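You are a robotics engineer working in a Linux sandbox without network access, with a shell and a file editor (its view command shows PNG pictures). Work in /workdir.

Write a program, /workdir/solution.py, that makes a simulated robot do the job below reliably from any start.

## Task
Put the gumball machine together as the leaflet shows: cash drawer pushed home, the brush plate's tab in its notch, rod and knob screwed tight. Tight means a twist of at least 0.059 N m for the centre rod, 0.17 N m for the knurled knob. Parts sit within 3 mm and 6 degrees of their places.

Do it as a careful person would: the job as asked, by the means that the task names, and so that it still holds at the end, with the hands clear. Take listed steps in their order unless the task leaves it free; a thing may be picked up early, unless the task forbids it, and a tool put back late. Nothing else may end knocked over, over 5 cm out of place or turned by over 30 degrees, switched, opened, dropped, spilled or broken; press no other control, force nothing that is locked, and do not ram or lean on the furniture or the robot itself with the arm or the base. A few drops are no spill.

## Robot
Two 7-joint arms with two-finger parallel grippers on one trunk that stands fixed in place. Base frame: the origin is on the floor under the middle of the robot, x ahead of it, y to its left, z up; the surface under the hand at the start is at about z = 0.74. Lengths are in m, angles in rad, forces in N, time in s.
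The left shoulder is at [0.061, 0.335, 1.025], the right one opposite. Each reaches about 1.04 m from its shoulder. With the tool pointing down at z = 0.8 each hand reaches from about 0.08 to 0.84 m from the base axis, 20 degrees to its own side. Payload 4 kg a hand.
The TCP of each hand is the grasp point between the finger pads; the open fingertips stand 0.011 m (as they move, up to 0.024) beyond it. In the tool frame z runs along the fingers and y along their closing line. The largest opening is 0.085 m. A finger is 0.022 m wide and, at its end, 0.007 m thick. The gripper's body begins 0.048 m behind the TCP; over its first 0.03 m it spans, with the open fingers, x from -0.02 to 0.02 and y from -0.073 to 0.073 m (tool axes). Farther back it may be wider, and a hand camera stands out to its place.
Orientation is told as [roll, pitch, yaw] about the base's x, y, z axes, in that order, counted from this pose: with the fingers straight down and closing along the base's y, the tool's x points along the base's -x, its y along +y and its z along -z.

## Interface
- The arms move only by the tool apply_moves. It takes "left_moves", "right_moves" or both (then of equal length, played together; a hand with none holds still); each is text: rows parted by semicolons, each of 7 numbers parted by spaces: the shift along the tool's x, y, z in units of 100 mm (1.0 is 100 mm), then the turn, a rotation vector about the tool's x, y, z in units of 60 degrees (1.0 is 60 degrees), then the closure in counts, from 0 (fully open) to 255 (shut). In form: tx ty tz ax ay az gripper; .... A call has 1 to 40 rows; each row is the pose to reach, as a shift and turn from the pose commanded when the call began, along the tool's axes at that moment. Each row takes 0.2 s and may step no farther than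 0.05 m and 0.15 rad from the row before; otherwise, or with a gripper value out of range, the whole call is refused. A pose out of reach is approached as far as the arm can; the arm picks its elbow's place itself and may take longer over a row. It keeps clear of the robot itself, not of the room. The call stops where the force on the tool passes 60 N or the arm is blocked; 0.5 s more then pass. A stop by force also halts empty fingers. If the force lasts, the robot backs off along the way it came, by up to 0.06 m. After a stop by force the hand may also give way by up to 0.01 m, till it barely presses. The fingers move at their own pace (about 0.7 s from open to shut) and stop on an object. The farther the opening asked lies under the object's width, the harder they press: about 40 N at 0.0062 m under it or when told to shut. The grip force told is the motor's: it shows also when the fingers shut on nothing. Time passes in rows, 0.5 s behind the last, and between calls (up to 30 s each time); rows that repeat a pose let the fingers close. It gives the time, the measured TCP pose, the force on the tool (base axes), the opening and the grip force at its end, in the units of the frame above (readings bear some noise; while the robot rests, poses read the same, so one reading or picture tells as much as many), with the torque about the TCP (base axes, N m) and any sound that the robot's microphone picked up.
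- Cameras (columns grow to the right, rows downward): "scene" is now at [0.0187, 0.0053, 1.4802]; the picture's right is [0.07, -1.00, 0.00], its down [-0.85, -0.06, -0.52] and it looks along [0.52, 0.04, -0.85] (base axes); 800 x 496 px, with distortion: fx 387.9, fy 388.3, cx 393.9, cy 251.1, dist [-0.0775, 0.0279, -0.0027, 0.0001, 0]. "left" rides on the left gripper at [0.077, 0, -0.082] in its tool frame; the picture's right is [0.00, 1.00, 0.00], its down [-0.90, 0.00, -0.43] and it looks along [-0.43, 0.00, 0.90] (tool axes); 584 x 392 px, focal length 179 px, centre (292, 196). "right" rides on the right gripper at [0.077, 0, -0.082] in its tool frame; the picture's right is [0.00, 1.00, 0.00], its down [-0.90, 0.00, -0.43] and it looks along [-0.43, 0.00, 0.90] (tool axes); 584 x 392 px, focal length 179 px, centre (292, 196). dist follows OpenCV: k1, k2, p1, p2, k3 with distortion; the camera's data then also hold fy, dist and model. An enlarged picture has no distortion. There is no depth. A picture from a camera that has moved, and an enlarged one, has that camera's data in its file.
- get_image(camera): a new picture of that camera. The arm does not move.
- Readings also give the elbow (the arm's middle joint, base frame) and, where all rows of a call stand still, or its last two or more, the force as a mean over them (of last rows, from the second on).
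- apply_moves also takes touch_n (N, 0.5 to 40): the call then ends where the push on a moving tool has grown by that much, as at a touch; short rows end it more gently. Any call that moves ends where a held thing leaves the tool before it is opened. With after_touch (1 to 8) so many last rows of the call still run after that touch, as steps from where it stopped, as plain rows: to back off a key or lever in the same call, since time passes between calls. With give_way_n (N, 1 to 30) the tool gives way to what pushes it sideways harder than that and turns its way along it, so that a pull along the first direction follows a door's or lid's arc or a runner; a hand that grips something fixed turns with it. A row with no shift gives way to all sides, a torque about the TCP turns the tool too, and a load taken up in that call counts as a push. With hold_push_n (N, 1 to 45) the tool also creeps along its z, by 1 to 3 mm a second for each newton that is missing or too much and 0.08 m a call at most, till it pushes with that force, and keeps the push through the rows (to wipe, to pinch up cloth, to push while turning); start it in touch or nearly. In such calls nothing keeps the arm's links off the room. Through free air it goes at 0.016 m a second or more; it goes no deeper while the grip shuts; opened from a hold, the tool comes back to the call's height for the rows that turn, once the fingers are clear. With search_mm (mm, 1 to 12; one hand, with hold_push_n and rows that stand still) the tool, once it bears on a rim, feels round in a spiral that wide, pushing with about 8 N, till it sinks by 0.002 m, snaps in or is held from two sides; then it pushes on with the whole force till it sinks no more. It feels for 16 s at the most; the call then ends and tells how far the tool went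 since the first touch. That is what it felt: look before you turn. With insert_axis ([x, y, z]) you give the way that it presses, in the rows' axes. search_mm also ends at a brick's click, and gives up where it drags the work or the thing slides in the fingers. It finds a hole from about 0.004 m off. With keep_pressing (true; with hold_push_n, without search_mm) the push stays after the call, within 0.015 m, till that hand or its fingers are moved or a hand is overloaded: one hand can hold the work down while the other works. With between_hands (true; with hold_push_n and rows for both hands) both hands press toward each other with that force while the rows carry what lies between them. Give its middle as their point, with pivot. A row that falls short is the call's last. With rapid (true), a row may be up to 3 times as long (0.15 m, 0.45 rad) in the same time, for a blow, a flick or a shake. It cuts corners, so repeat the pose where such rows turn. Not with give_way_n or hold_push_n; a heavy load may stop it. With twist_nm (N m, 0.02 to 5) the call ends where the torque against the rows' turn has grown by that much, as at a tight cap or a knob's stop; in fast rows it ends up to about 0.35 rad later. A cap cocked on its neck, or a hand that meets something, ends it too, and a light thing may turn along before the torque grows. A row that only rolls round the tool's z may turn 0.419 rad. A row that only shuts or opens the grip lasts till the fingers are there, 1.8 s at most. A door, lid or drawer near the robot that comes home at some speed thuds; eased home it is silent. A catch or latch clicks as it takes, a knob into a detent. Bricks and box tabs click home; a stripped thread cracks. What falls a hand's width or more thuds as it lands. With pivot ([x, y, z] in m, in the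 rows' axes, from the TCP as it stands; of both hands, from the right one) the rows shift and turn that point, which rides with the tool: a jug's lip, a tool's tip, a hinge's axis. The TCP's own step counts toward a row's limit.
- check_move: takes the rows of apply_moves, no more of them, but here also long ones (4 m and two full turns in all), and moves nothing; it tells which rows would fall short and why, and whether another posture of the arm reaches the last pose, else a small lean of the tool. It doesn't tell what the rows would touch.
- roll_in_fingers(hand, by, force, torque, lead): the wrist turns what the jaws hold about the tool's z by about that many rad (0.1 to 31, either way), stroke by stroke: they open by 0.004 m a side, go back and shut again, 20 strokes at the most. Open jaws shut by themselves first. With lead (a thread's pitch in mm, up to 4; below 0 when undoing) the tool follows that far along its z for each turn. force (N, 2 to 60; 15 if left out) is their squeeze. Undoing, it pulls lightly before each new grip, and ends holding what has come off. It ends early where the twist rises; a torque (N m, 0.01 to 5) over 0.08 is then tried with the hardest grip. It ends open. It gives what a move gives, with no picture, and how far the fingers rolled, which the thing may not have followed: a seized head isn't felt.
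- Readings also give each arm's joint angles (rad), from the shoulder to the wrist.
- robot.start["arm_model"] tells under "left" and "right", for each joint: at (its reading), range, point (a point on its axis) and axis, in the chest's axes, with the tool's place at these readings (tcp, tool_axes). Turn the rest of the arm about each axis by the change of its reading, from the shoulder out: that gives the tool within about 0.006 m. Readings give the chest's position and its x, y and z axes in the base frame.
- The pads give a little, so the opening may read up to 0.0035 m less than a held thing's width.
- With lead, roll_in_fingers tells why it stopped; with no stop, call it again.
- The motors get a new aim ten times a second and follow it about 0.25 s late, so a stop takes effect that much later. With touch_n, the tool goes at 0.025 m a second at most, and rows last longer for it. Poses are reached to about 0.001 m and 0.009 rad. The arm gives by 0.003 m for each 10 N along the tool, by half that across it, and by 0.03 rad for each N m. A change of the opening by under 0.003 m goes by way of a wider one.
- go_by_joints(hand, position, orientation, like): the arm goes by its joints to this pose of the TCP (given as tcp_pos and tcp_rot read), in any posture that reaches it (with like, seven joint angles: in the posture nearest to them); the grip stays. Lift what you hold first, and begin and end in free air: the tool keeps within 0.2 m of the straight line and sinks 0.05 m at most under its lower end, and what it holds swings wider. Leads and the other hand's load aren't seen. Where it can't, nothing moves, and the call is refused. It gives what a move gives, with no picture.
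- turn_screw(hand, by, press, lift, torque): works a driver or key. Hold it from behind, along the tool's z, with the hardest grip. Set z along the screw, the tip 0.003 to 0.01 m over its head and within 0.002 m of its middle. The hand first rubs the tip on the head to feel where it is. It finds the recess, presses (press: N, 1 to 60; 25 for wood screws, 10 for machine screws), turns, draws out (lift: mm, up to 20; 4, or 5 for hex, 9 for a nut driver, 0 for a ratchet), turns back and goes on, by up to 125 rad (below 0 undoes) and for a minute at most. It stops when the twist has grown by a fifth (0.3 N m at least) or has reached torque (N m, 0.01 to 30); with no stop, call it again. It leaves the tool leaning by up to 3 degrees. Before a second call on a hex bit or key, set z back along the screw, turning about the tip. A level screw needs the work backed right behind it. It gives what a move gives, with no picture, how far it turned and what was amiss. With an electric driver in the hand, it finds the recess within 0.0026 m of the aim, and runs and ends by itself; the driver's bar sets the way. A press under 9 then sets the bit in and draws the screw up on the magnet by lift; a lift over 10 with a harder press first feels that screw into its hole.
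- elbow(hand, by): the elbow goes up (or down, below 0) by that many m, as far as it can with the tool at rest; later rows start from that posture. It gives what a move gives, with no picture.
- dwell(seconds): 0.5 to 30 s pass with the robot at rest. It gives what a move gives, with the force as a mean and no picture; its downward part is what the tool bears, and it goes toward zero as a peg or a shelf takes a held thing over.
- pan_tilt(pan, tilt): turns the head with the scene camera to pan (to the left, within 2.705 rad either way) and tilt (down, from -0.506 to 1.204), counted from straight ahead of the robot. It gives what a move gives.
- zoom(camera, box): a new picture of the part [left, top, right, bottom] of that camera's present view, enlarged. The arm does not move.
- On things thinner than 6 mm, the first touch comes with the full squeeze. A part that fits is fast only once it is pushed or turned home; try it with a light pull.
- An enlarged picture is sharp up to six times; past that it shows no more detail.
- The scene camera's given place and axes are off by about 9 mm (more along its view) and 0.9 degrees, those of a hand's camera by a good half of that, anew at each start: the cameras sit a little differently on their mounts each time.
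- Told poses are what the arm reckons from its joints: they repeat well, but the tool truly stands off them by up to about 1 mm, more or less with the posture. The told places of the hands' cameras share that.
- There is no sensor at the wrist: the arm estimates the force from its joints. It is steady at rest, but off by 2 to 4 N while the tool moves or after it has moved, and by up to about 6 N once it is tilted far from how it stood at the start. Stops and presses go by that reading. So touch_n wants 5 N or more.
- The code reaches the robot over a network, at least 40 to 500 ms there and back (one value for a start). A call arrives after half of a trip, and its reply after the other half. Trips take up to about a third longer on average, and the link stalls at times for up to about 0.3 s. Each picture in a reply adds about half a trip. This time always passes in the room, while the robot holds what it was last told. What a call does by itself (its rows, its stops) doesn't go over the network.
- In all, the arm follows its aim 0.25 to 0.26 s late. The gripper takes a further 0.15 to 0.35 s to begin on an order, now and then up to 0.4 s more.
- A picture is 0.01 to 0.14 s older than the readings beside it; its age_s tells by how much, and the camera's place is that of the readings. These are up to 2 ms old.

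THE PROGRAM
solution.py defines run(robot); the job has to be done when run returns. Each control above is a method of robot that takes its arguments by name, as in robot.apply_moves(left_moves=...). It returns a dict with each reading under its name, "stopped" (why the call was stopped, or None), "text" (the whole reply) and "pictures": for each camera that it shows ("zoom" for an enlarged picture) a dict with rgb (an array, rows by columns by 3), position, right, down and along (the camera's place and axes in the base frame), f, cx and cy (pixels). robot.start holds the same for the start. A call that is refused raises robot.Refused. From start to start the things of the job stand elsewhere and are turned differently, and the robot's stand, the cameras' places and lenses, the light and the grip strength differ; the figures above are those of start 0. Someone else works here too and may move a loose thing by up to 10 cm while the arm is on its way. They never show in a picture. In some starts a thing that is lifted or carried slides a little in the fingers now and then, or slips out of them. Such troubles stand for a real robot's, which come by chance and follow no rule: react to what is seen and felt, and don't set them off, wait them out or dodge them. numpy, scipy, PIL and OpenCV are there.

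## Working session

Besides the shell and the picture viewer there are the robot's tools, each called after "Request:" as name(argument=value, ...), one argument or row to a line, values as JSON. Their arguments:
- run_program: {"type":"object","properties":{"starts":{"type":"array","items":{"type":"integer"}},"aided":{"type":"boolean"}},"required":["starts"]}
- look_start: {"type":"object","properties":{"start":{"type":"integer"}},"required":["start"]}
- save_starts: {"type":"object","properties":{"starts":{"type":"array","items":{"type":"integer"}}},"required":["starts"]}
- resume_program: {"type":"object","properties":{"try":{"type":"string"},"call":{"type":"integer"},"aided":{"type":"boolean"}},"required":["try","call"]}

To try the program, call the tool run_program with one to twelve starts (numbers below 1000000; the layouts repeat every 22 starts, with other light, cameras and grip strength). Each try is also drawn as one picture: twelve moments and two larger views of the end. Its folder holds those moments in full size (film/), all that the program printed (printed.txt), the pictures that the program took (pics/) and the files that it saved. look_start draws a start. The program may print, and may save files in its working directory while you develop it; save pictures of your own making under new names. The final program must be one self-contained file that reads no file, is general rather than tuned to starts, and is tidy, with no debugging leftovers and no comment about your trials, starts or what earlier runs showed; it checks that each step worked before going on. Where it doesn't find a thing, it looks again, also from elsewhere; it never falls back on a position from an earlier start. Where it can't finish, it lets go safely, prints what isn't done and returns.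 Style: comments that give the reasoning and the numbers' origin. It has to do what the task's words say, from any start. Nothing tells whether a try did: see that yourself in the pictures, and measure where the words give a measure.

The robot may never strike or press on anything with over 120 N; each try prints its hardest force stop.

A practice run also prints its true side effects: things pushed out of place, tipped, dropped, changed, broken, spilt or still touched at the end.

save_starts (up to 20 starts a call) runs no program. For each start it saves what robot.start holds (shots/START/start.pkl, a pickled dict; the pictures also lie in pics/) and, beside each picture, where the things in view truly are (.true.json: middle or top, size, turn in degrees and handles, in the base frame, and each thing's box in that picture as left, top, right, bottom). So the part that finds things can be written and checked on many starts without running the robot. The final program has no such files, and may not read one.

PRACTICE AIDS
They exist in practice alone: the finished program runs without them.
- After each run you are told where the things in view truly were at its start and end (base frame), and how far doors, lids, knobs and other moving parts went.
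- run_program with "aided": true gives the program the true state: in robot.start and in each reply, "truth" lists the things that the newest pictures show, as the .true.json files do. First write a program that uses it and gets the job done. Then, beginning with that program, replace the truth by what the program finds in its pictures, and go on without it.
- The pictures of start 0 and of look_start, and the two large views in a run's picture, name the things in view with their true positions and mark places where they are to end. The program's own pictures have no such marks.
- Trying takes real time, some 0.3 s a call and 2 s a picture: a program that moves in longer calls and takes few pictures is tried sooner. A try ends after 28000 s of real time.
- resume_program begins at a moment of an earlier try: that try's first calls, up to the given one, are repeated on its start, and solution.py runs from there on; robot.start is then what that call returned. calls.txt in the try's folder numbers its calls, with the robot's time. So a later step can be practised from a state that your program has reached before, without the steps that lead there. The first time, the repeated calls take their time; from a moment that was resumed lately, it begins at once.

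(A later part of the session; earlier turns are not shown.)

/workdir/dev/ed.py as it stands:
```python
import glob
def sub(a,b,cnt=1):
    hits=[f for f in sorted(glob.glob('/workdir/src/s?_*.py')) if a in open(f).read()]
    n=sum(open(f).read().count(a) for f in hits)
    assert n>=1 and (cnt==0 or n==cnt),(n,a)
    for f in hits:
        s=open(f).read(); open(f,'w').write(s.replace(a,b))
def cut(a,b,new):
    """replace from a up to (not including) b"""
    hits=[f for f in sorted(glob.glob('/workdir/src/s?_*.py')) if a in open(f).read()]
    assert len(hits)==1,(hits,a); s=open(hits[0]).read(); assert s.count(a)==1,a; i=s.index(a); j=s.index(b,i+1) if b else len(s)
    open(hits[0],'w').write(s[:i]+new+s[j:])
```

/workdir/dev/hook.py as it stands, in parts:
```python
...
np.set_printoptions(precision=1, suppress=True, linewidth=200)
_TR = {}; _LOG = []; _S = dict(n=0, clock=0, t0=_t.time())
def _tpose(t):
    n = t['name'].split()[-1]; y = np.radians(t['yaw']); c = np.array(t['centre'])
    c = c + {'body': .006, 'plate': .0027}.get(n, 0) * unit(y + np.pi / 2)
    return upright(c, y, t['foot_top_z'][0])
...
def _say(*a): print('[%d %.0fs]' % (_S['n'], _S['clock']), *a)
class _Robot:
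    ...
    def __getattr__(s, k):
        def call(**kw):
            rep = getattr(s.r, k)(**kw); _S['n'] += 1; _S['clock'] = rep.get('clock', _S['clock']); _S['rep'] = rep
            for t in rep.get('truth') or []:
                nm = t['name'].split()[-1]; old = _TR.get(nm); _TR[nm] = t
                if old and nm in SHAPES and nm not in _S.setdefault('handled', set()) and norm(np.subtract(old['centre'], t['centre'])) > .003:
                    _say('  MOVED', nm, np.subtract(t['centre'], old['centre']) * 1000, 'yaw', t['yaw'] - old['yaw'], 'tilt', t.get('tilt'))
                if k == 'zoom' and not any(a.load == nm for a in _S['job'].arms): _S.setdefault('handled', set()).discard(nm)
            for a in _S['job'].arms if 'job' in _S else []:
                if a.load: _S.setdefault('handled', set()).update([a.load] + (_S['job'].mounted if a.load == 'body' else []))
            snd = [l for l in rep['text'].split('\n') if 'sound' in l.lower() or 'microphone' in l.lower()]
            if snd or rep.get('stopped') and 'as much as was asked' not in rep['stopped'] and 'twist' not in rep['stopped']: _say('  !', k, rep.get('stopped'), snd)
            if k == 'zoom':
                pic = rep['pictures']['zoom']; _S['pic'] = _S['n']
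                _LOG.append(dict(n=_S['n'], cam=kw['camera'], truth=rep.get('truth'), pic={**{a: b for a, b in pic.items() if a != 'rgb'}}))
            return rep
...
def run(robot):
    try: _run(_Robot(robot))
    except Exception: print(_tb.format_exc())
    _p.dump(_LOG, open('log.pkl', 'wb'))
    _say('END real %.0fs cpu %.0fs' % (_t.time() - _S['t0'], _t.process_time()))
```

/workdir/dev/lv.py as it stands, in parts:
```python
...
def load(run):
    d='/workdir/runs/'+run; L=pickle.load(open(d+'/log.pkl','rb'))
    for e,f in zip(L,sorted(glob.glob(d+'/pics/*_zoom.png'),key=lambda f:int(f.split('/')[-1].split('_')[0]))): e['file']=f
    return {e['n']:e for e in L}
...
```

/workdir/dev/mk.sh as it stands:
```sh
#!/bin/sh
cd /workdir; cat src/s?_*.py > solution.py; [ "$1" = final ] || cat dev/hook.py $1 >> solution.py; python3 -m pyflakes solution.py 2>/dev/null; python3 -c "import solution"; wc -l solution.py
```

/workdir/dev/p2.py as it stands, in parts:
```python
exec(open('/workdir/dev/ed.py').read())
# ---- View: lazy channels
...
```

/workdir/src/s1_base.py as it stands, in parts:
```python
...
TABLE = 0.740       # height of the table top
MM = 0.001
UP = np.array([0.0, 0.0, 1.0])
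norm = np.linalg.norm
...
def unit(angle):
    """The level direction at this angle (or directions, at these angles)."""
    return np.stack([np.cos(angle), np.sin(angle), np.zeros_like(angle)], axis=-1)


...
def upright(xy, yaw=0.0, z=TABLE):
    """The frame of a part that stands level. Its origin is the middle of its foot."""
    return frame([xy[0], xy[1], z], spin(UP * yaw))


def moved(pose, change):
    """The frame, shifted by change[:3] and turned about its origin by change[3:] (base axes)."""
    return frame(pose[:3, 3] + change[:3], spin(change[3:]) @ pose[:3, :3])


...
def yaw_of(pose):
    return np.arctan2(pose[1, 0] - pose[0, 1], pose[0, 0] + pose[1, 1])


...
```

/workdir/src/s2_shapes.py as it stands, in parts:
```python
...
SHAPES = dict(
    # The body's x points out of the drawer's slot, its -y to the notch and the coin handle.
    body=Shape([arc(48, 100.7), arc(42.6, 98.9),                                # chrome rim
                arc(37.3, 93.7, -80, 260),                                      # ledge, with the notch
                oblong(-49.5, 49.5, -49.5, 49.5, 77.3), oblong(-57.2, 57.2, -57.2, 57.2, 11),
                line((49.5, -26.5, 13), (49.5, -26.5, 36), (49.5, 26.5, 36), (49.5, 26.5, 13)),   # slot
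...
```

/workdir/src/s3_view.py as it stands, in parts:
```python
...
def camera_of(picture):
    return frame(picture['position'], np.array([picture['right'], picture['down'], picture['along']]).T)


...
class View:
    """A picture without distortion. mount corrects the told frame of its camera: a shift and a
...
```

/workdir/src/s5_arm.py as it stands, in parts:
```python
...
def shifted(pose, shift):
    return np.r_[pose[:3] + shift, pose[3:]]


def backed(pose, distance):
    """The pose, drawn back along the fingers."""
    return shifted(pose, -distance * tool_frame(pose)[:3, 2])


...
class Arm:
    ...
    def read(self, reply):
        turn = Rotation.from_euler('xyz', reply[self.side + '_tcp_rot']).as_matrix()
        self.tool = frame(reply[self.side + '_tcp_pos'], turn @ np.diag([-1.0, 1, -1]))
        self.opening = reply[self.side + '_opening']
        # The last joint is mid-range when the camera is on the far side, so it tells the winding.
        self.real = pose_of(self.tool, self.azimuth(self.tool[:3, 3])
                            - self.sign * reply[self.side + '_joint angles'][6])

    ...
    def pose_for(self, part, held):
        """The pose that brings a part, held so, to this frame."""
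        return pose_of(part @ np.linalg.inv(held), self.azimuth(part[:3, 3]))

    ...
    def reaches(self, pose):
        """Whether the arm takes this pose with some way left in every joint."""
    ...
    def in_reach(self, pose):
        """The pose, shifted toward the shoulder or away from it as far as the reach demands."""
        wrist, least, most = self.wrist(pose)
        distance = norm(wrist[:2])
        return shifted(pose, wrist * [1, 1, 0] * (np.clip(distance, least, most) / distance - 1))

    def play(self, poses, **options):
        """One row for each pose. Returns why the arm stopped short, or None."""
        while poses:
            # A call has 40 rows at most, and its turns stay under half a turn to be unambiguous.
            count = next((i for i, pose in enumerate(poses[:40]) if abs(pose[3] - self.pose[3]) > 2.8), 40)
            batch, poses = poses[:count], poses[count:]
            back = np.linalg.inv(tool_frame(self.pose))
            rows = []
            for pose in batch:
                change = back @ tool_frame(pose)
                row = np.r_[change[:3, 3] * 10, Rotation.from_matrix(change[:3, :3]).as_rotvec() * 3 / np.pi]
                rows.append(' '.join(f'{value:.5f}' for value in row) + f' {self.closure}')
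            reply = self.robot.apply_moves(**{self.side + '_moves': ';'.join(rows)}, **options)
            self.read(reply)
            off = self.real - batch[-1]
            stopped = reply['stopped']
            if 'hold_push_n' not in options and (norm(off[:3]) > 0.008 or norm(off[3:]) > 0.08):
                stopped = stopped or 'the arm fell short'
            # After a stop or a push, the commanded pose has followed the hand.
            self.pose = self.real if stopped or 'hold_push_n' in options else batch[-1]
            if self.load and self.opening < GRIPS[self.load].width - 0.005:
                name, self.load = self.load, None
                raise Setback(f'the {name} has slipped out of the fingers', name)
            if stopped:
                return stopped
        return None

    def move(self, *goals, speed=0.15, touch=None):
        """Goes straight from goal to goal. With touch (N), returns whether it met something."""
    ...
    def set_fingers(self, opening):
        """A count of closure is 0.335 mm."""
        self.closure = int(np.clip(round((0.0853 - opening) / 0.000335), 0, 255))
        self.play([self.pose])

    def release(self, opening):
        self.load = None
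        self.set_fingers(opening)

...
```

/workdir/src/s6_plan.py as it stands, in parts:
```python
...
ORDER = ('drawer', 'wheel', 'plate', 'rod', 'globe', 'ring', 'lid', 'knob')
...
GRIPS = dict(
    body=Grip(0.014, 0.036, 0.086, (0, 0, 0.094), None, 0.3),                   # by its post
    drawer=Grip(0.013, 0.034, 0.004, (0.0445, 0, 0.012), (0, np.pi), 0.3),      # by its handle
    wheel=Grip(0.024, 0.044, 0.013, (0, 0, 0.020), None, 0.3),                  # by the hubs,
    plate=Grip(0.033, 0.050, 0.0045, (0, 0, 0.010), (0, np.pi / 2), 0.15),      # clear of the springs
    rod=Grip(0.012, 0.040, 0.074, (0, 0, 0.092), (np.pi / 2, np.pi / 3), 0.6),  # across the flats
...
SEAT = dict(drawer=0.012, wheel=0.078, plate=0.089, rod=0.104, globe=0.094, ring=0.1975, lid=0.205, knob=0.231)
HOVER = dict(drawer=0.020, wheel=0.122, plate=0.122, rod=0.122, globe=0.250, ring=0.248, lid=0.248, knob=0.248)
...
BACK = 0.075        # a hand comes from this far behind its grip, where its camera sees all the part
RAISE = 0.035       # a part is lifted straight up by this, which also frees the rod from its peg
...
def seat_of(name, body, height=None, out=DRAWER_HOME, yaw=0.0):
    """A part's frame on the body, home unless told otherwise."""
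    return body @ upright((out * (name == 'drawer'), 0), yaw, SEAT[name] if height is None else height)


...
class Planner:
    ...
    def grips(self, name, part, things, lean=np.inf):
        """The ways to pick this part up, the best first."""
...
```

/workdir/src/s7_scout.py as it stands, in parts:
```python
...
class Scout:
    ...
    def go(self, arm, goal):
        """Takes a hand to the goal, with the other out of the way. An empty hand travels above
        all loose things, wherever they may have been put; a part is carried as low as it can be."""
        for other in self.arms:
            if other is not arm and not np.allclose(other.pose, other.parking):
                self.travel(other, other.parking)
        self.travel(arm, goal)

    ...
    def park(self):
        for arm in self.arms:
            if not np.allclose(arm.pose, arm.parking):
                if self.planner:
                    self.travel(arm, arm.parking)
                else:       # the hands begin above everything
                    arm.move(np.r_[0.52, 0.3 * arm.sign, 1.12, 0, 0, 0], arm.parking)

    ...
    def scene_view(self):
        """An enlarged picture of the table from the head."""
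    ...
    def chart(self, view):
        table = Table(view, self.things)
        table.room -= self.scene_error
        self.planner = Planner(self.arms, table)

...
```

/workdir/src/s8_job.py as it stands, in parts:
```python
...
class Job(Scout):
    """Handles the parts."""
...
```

View /workdir/runs/021_start32/film.png

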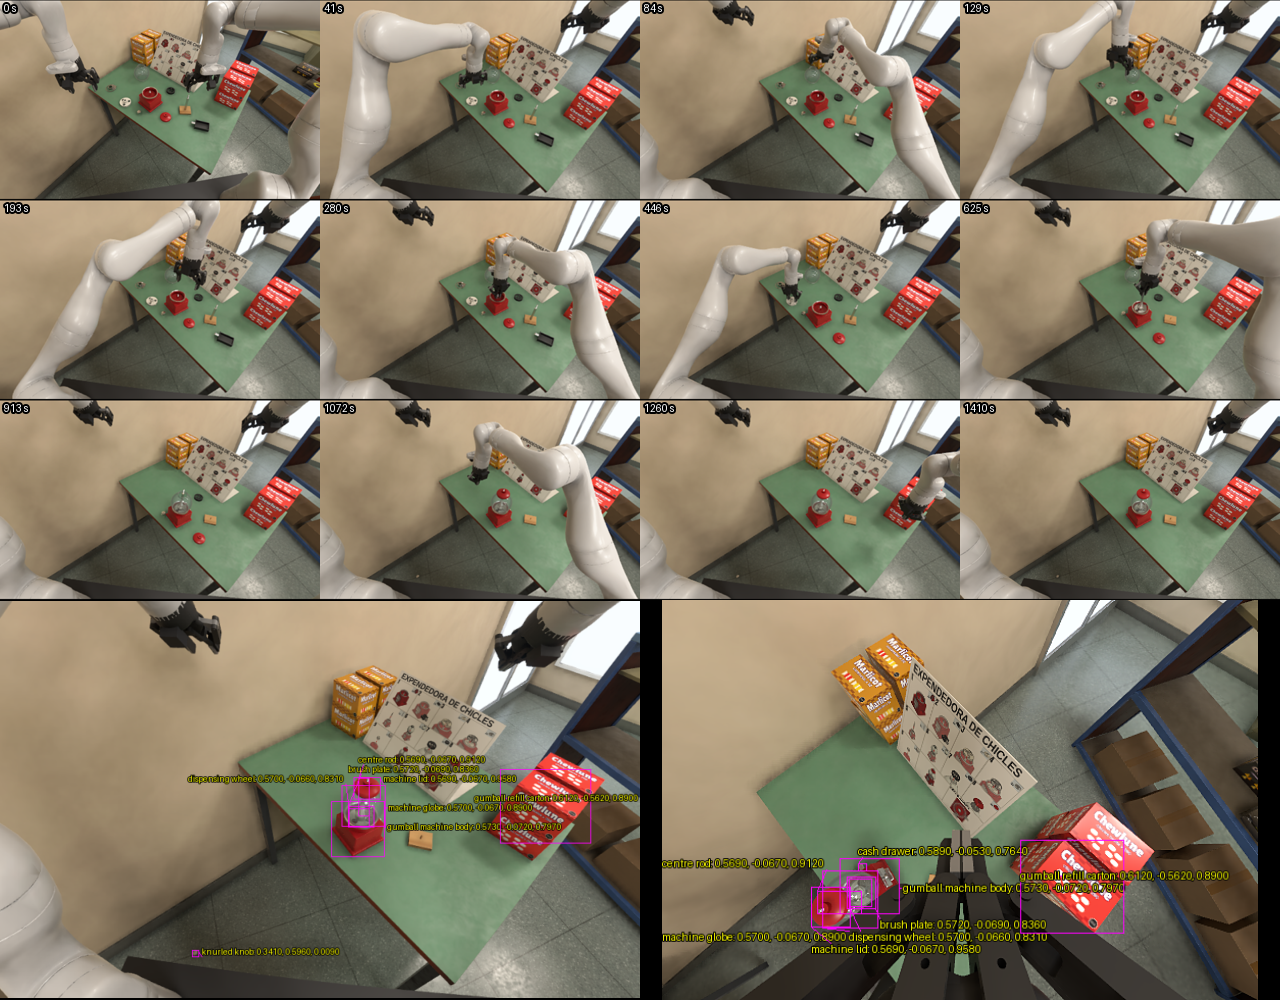

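```bash
cd /workdir; cat dev/e12.py | head -60; grep -n "ring" dev/e1[012].py | head; sed -n '108,116p' runs/021_start29/calls.txt; grep -v "MOVED.*3[456]\.\]" runs/021_start29/printed.txt | sed -n '22,32p;57,72p' | cut -c1-170
```

```text
def run(robot):
    L=Arm(robot,'left'); R=Arm(robot,'right')
    if R.gf>5:
        R.move(width=0.04); R.by(dz=0.08); robot.dwell(seconds=5); tell(R,'released','rod')
        R.by(dz=-0.08); R.move(width=0); tell(R,'regrip','rod')
        R.by(dz=0.01); tell(R,'pull','rod')
        return
    h=L.pose[3]
    for d in (-0.06,0.06,0):
        L.move([*L.pose[:3],h+d],turn=0.02,hold_push_n=4); tell(L,'wiggle %g'%d,'plate')
    L.move(width=0.045); L.by(dz=0.06); tell(L,'off','plate')
dev/e10.py:3:    R.move(width=0.075); R.by(dz=0.07); tell(R,'off','ring')
108 241.4 s apply_moves
109 242.7 s apply_moves
110 245.5 s apply_moves
111 247.2 s apply_moves
112 248.8 s apply_moves
113 253.3 s apply_moves
114 253.4 s zoom
115 259.1 s apply_moves
116 260.1 s dwell
[102 231s] SLIDE [-60. -60.]
[102 231s] GRASP body left h -0.36 t 0.00 cost 0.00
[106 238s]   grasp body m 0.62/0.94 lean 0.0 err [0.7 0.1 0. ] y-0.3 tt0
[109 243s]   opening 13.9
[110 246s]   MOVED body [-55. -53.   0.] yaw 1.0 tilt 0
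Trying again: the left arm was stopped: the arm fell short.
Trying again: the left arm was stopped: the arm fell short.
[117 260s]   inspect body m 0.65/1.00 lean 0.0 err [0.7 0.3 0. ] y-0.4 tt0
[117 260s]   inspected body True err [0.7 0.3 0. ] y-0.4 tt0
[119 268s] GRASP drawer right h 0.21 t 0.00 cost 0.30
[123 277s]   grasp drawer m 0.78/1.00 lean 0.0 err [ 1.4 -0.5  0. ] y0.2 tt0
[195 396s]   check plate m 0.57/1.00 lean 0.0 err [-0.1  0.1  0. ] y-0.3 tt0
[197 401s] GRASP rod right h 0.85 t 0.45 cost 0.91
[201 408s]   grasp rod m 0.61/1.00 lean 0.0 err [ 1.1 -0.5  0. ] y-0.5 tt0
[204 414s]   opening 11.5
[208 420s]   look_in_hand rod m 0.27/0.29 lean 0.1 err [-0.1 -0.1 -0.7] y-1.4 tt0
Trying again: the rod does not show in the fingers.
[208 420s] PUT BACK rod
[211 424s]   look_in_hand rod m 0.37/0.32 lean 0.2 err [ 1.  -0.9  0.2] y1.1 tt0
[213 428s]   lowered short -0.4 off [ 0.  -0.2] F [ 1.6 -1.6  3. ]
[217 436s] GRASP rod right h 0.85 t 0.45 cost 0.91
[221 443s]   grasp rod m 0.61/1.00 lean 0.0 err [1.1 0.  0. ] y-0.6 tt0
[224 450s]   opening 11.5
[228 455s]   look_in_hand rod m 0.30/0.25 lean 0.2 err [ 0.6 -0.6  0.1] y0.2 tt0
[230 456s]   sight body m 0.59/0.73 lean 0.0 err [1.4 0.9 0. ] y-0.2 tt0
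[232 460s]   lowered short 0.5 off [-0.2 -0.5] F [ 0.6 -3.1  2.9]
[234 462s] GRASP rod left h -0.46 t 0.00 cost 0.00
```

```bash
cd /workdir; python3 - <<'E'
s=open('/workdir/dev/hook.py').read()
s=s.replace("""            if k == 'zoom':
""","""            if 'job' in _S:
                j = _S['job']
                _STATES[_S['n']] = _p.dumps(({a: b for a, b in vars(j).items() if a not in ('robot', 'arms', 'planner', 'close_ups')},
                    [{a: b for a, b in vars(m).items() if a not in ('robot', 'whole_picture')} for m in j.arms]))
            if k == 'zoom':
""")
s=s.replace("_TR = {};","_TR = {}; _STATES = {};")
s=s.replace("    _p.dump(_LOG, open('log.pkl', 'wb'))\n","    _p.dump(_LOG, open('log.pkl', 'wb')); _p.dump(_STATES, open('states.pkl', 'wb'))\n")
s+='''
def _resume(robot, run, n, **given):
    """A job in the state that it had after call n (a zoom) of that run."""
    import glob, os
    d = '/workdir/runs/' + run; L = _p.load(open(d + '/log.pkl', 'rb'))
    files = sorted(glob.glob(d + '/pics/*_zoom.png'), key=lambda f: int(f.split('/')[-1].split('_')[0]))
    st = _p.load(open('/workdir/shots/0/start.pkl', 'rb'))
    r = _Robot(robot); _S['n'] = n
    r.start = dict(robot.start); r.start['pictures'] = {c: robot.get_image(camera=c)['pictures'][c] for c in ('left', 'right')}
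    job = Job(r)
    if os.path.exists(d + '/states.pkl'):
        a, b = _p.loads(_p.load(open(d + '/states.pkl', 'rb'))[n]); vars(job).update(a)
        for arm, x in zip(job.arms, b): vars(arm).update(x); arm.read(robot.start)
    else:
        for arm in job.arms:
            e = [e for e in L if e['cam'] == arm.side and e['n'] <= n][-1]
            arm.mount, arm.calibrated = e['mount'], True
            if e['n'] == n: arm.load, arm.held, job.things = e['load'], e['held'], dict(e['things'])
            arm.closure = 255 if arm.load else int(np.clip(round((0.0853 - arm.opening) / 0.000335), 0, 255))
            if norm(arm.pose[:3] - arm.parking[:3]) < .005: arm.pose = arm.parking
        line = [l for l in open(d + '/printed.txt') if ' scene [' in l][0]
        job.scene_mount = np.array(line.split('scene [')[1].split(']')[0].split(), float) / 1000; job.scene_error = 0.; job.prepared = True
    vars(job).update(given)
    sc = [(e, f) for e, f in zip(L, files) if e['cam'] == 'scene' and e['n'] <= n]
    if sc:
        e, f = sc[-1]; pic = dict(e['pic'], rgb=cv2.imread(f)[:, :, ::-1].copy())
        job.chart(View(pic, camera_of(pic), job.scene_mount))
    return job
def _dev(f):
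    def run(robot):
        try: f(robot)
        except Exception: print(_tb.format_exc())
        _p.dump(_LOG, open('log.pkl', 'wb')); _p.dump(_STATES, open('states.pkl', 'wb'))
        _say('END real %.0fs cpu %.0fs' % (_t.time() - _S['t0'], _t.process_time()))
    return run
'''
s=s.replace("""                if old and nm in SHAPES and nm not in _S.setdefault('handled', set()) and norm""","""                if old and nm in SHAPES and nm not in _S.setdefault('handled', set()) and not any(a.load == nm for a in _S['job'].arms) and norm""")
open('/workdir/dev/hook.py','w').write(s)
exec(open('/workdir/dev/ed.py').read())
cut("            off = self.real - batch[-1]\n","            if self.load and self.opening <","""            stopped, off = reply['stopped'], self.real - batch[-1]
            # After a stop or a push, the commanded pose has followed the hand.
            self.pose = self.real if stopped or 'hold_push_n' in options else batch[-1]
            # Dragging the body bends the arm by nearly 1 cm; more than that is a fault.
            if 'hold_push_n' not in options and (norm(off[:3]) > 0.015 or norm(off[3:]) > 0.08):
                stopped = stopped or 'it fell short'
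""")
E
cat > dev/x1.py <<'E'
@_dev
def run(robot):
    job=_resume(robot,'021_start23',247,mounted=list(ORDER[:5]),done=list(ORDER[:5]))
    arm=job.arms[0]; name='ring'
    T=_tpose([t for t in robot.dwell(seconds=.5).get('truth') or robot.get_image(camera='left')['truth'] if t['name'].endswith('globe')][0])
    yaw=yaw_of(arm.tool@arm.held)
    base=upright(job.things['globe'][:2,3],0)
    print('base err',(base-T)[:2,3]*1000,'heading',arm.pose[3])
    def at(dx,dy,h): return arm.pose_for(moved(seat_of(name,base,h,yaw=yaw),np.r_[dx*MM*unit(arm.pose[3])+dy*MM*unit(arm.pose[3]+np.pi/2),0,0,0]),arm.held)
    arm.move(at(0,0,HOVER[name]),speed=.08); arm.move(at(0,0,SEAT[name]+.014),speed=.05)
    for dx,dy in ((0,0),(0,.7),(0,-.7),(0,1.4),(0,-1.4),(0,2.1),(0,-2.1),(.7,0),(-.7,0),(1.4,0),(-1.4,0)):
        arm.move(at(dx,dy,SEAT[name]+.014),speed=.03)
        r=robot.dwell(seconds=.5); F0=np.array(r['left_ft_force']); M0=np.array(r['left_torque'])
        arm.move(at(dx,dy,SEAT[name]-.001),speed=.006,touch=4)
        r=robot.get_image(camera='left'); tr={t['name'].split()[-1]:t for t in r['truth']}
        rep=_S['rep']
        print(dx,dy,'short %.1f'%(((arm.tool@arm.held)[2,3]-TABLE-SEAT[name])*1000),'ring',(_tpose(tr['ring'])-T)[:3,3]*1000,tr['ring'].get('tilt'),'globe',(_tpose(tr['globe'])-T)[:3,3]*1000,tr['globe'].get('tilt'),'F',np.array(rep['left_ft_force'])-F0,'M',(np.array(rep['left_torque'])-M0)*100)
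        arm.move(at(dx,dy,SEAT[name]+.014),speed=.03)
E
sh dev/mk.sh dev/x1.py;  python3 dev/lv.py 021_start29 2 201 208 211 228; cp pics/m1.png pics/m2.png; python3 dev/lv.py 021_start32 2 281 288 297 396
```

```text
1980 solution.py
```

Request:
resume_program(
  try="021_start23",
  call=247,
  aided=true,
)

```text
start 23: the program ran to its end; ended at 810 s after 60 calls; force stops 0; side effects: gm ring is still touched; picture: runs/022_start23/film.png
truly, at the start (base frame, m): gumball machine body middle [0.656, 0.186, 0.797], turned 36.0 degrees; cash drawer middle [0.794, -0.173, 0.752], turned 28.0 degrees; dispensing wheel middle [0.82, 0.109, 0.753], turned -153.0 degrees; brush plate middle [0.539, 0.417, 0.747], turned -106.0 degrees; machine globe middle [0.704, 0.433, 0.796], turned -161.0 degrees; top ring middle [0.494, -0.059, 0.746], turned -124.0 degrees; machine lid middle [0.564, -0.193, 0.753], turned 100.0 degrees; centre rod middle [0.658, -0.033, 0.819], turned -120.0 degrees; knurled knob middle [0.496, -0.136, 0.749], turned 2.0 degrees; peg block middle [0.658, -0.033, 0.753], turned -120.0 degrees
truly, at the end (base frame, m): gumball machine body middle [0.656, 0.186, 0.797], turned 36.0 degrees; cash drawer middle [0.672, 0.205, 0.764], turned 35.0 degrees; dispensing wheel middle [0.653, 0.191, 0.831], turned -131.0 degrees; brush plate middle [0.655, 0.189, 0.836], turned 36.0 degrees; machine globe middle [0.653, 0.19, 0.89], turned 177.0 degrees; top ring middle [0.653, 0.19, 0.958], turned -92.0 degrees; machine lid middle [0.564, -0.193, 0.753], turned 100.0 degrees; centre rod middle [0.653, 0.19, 0.912], turned -102.0 degrees; knurled knob middle [0.496, -0.136, 0.749], turned 2.0 degrees; peg block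 middle [0.657, -0.032, 0.753], turned -120.0 degrees; leaflet middle [0.995, 0.046, 0.873], turned -89.0 degrees; toffee carton middle [0.93, 0.475, 0.89], turned -93.0 degrees; toffee carton middle [0.93, 0.475, 0.79], turned -89.0 degrees; gumball refill carton middle [0.93, -0.265, 0.89], turned -91.0 degrees
base err [ 0.1 -0.4] heading -0.2425896535865433
0 0 short 7.4 ring [  0.   0. 110.] 0 globe [0. 0. 0.] 0 F [ 0.6 -0.8  0.7] M [20. 11. -3.]
0 0.7 short 0.5 ring [  0.   1. 104.] 0 globe [0. 0. 0.] 0 F [-1.  -0.1  2.9] M [  5. -11.   5.]
0 -0.7 short 3.9 ring [ -1.  -1. 107.] 0 globe [-1.  0.  0.] 0 F [-0.9 -0.5 -1. ] M [ 1. -9.  1.]
0 1.4 short 7.2 ring [  0.   1. 110.] 0 globe [0. 1. 0.] 0 F [ 0.8 -0.3  0.4] M [ 6. 11. -1.]
0 -1.4 short 7.6 ring [  0.   0. 111.] 0 globe [0. 1. 0.] 0 F [-0.2  0.3  0.4] M [ 4. -8. -7.]
0 2.1 short 0.4 ring [  0.   1. 104.] 0 globe [0. 0. 0.] 0 F [0.9 1.1 3. ] M [-16.  23.  -8.]
0 -2.1 short 9.5 ring [ -1.  -3. 113.] 0 globe [0. 0. 0.] 0 F [0.2 1.4 1.1] M [-20.   3.   3.]
0.7 0 short 3.8 ring [  0.   0. 107.] 0 globe [0. 0. 0.] 0 F [ 0.   0.8 -1.1] M [-8. -2.  1.]
-0.7 0 short 0.4 ring [  0.  -1. 104.] 0 globe [-1.  0.  0.] 0 F [-1.9  1.7  2.4] M [-31. -15.  -3.]
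1.4 0 short 8.4 ring [  1.  -1. 112.] 0 globe [0. 0. 0.] 0 F [ 1.1 -0.6  1.2] M [11. 13.  1.]
-1.4 0 short 0.5 ring [ -1.   0. 104.] 0 globe [-1.  0.  0.] 0 F [-0.1 -0.1  2.6] M [6. 2. 8.]
[282 810s] END real 1352s cpu 2s
```

View /workdir/pics/m2.png

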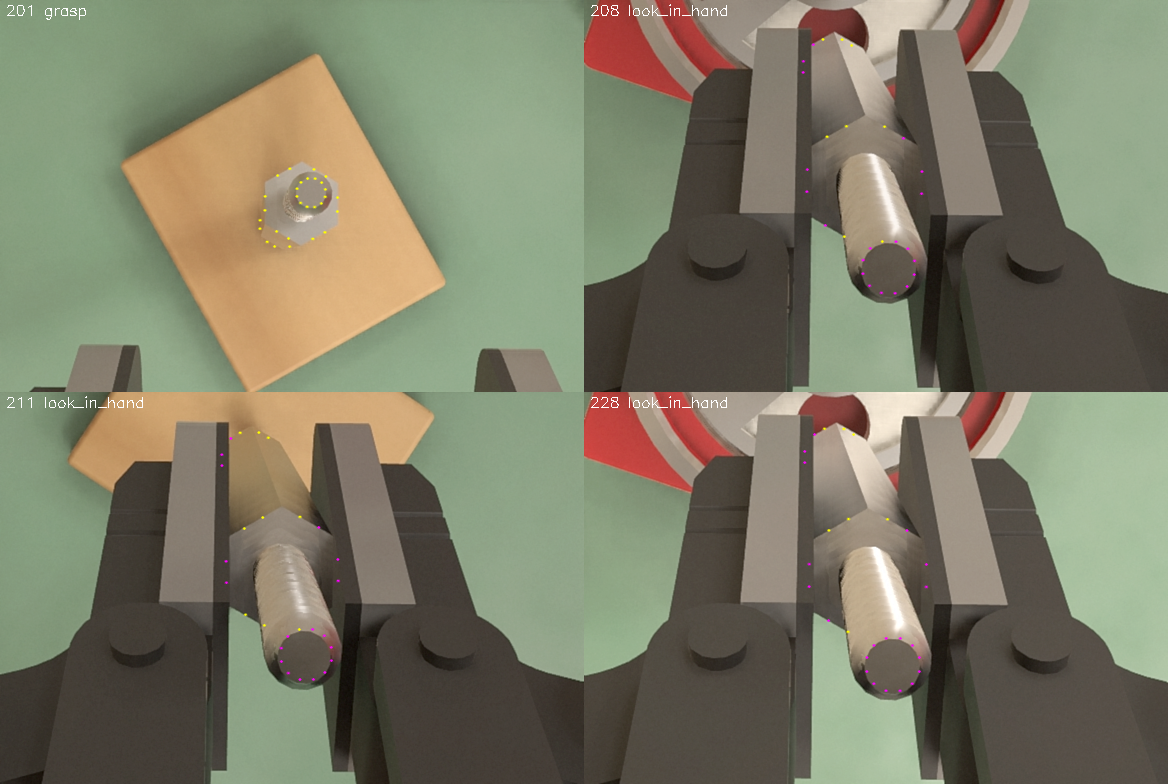

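View /workdir/pics/m1.png

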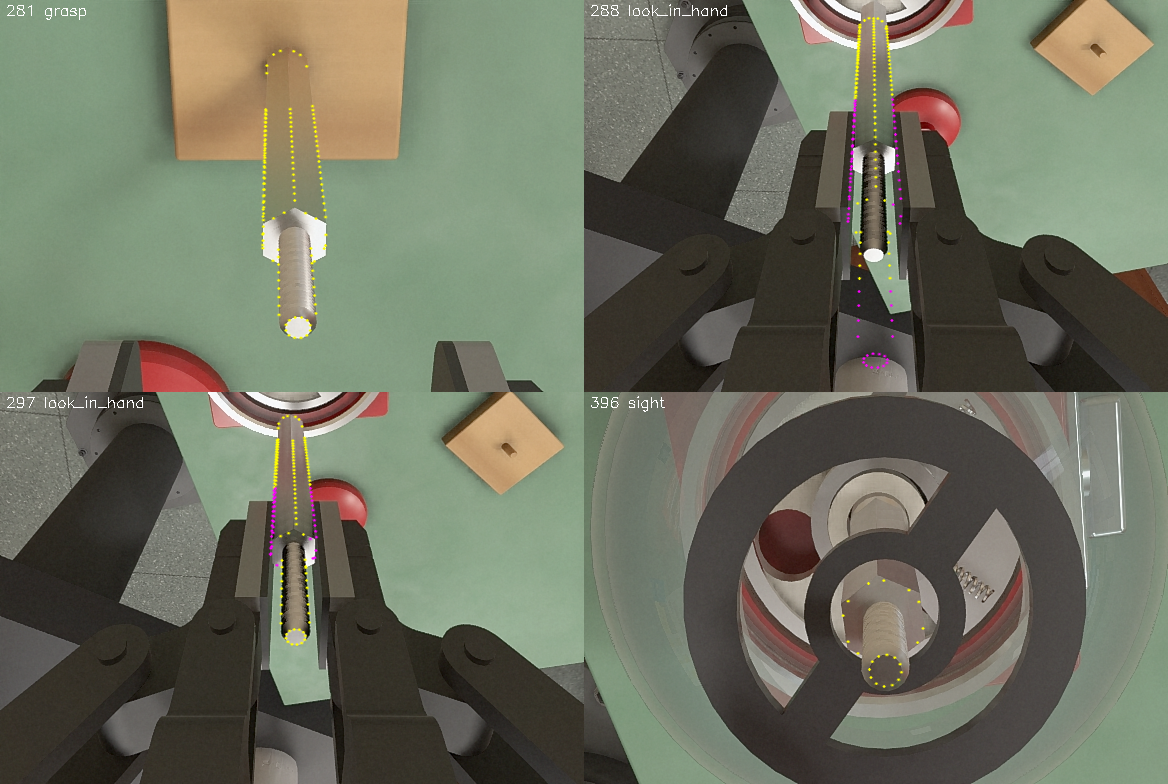

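```bash
cd /workdir; cat > dev/x2.py <<'E'
@_dev
def run(robot):
    r=_Robot(robot); job=Job(r)
    def truth():
        r.get_image(camera='scene')
        for n,t in _TR.items():
            if n in SHAPES: job.things[n]=_tpose(t)
        if 'rod' in job.things and 'block' not in job.things: job.things['block']=upright(job.things['rod'][:2,3])
        if 'block' in job.things: job.things['block']=upright(job.things['block'][:2,3],yaw_of(job.things['block']))
    v=job.scene_view(); truth(); job.scene_error=0.015; job.chart(v)
    for name in ('knob','ring','lid','rod','globe','wheel','plate','drawer','knob','ring','lid'):
        try:
            if name not in job.things or _TR[name].get('tilt',0)>5 or job.things[name][2,3]<.7: continue
            plans=[p for p in job.planner.grips(name,job.things[name],job.things,.3) if p.arm.reaches(shifted(p.grip,HOVER[name]*UP))]
            if not plans: continue
            p=plans[0]; arm=p.arm; g=GRIPS[name]; old=dict(_TR[name])
            arm.set_fingers(g.opening); job.go(arm,backed(p.grip,BACK)); rep=r.get_image(camera=arm.side)
            if norm(np.subtract(_TR[name]['centre'],old['centre']))>.002: truth(); continue
            arm.move(p.grip,speed=.06); arm.set_fingers(0); arm.load=name; arm.held=np.linalg.inv(arm.tool)@job.things[name]
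            t0=_S['clock']
            try:
                arm.move(shifted(p.grip,RAISE*UP),speed=.08); arm.move(shifted(p.grip,max(HOVER[name],.06)*UP),speed=.11); r.dwell(seconds=2); r.get_image(camera=arm.side)
                t=_TR[name]; d=(np.subtract(t['centre'],old['centre'])-(arm.real-p.grip)[:3])*1000
                if norm(d)>2.5 or t.get('tilt',0)>2: _say('SLID',name,d,'tilt',t.get('tilt'),'yaw',t['yaw']-old['yaw'])
                arm.move(shifted(p.grip,(0.03 if name=='rod' else 0.012)*UP),speed=.11); arm.move(p.grip,speed=.025,touch=6); arm.release(g.opening); arm.move(backed(p.grip,BACK))
            except Setback as e:
                z=arm.real[2]-p.grip[2]; r.dwell(seconds=2); arm.move(arm.in_reach(shifted(arm.pose,.1*UP))); r.get_image(camera=arm.side); truth(); t=_TR[name]
                _say('OUT',name,e,'z %.0f'%(z*1000),'landed',np.subtract(t['centre'],old['centre'])*1000,'tilt',t.get('tilt'),t.get('foot_top_z'))
            print(name,end=' ')
        except Setback as e: _say('setback',name,e)
    job.park()
E
sh dev/mk.sh dev/x2.py
```

```text
1993 solution.py
```

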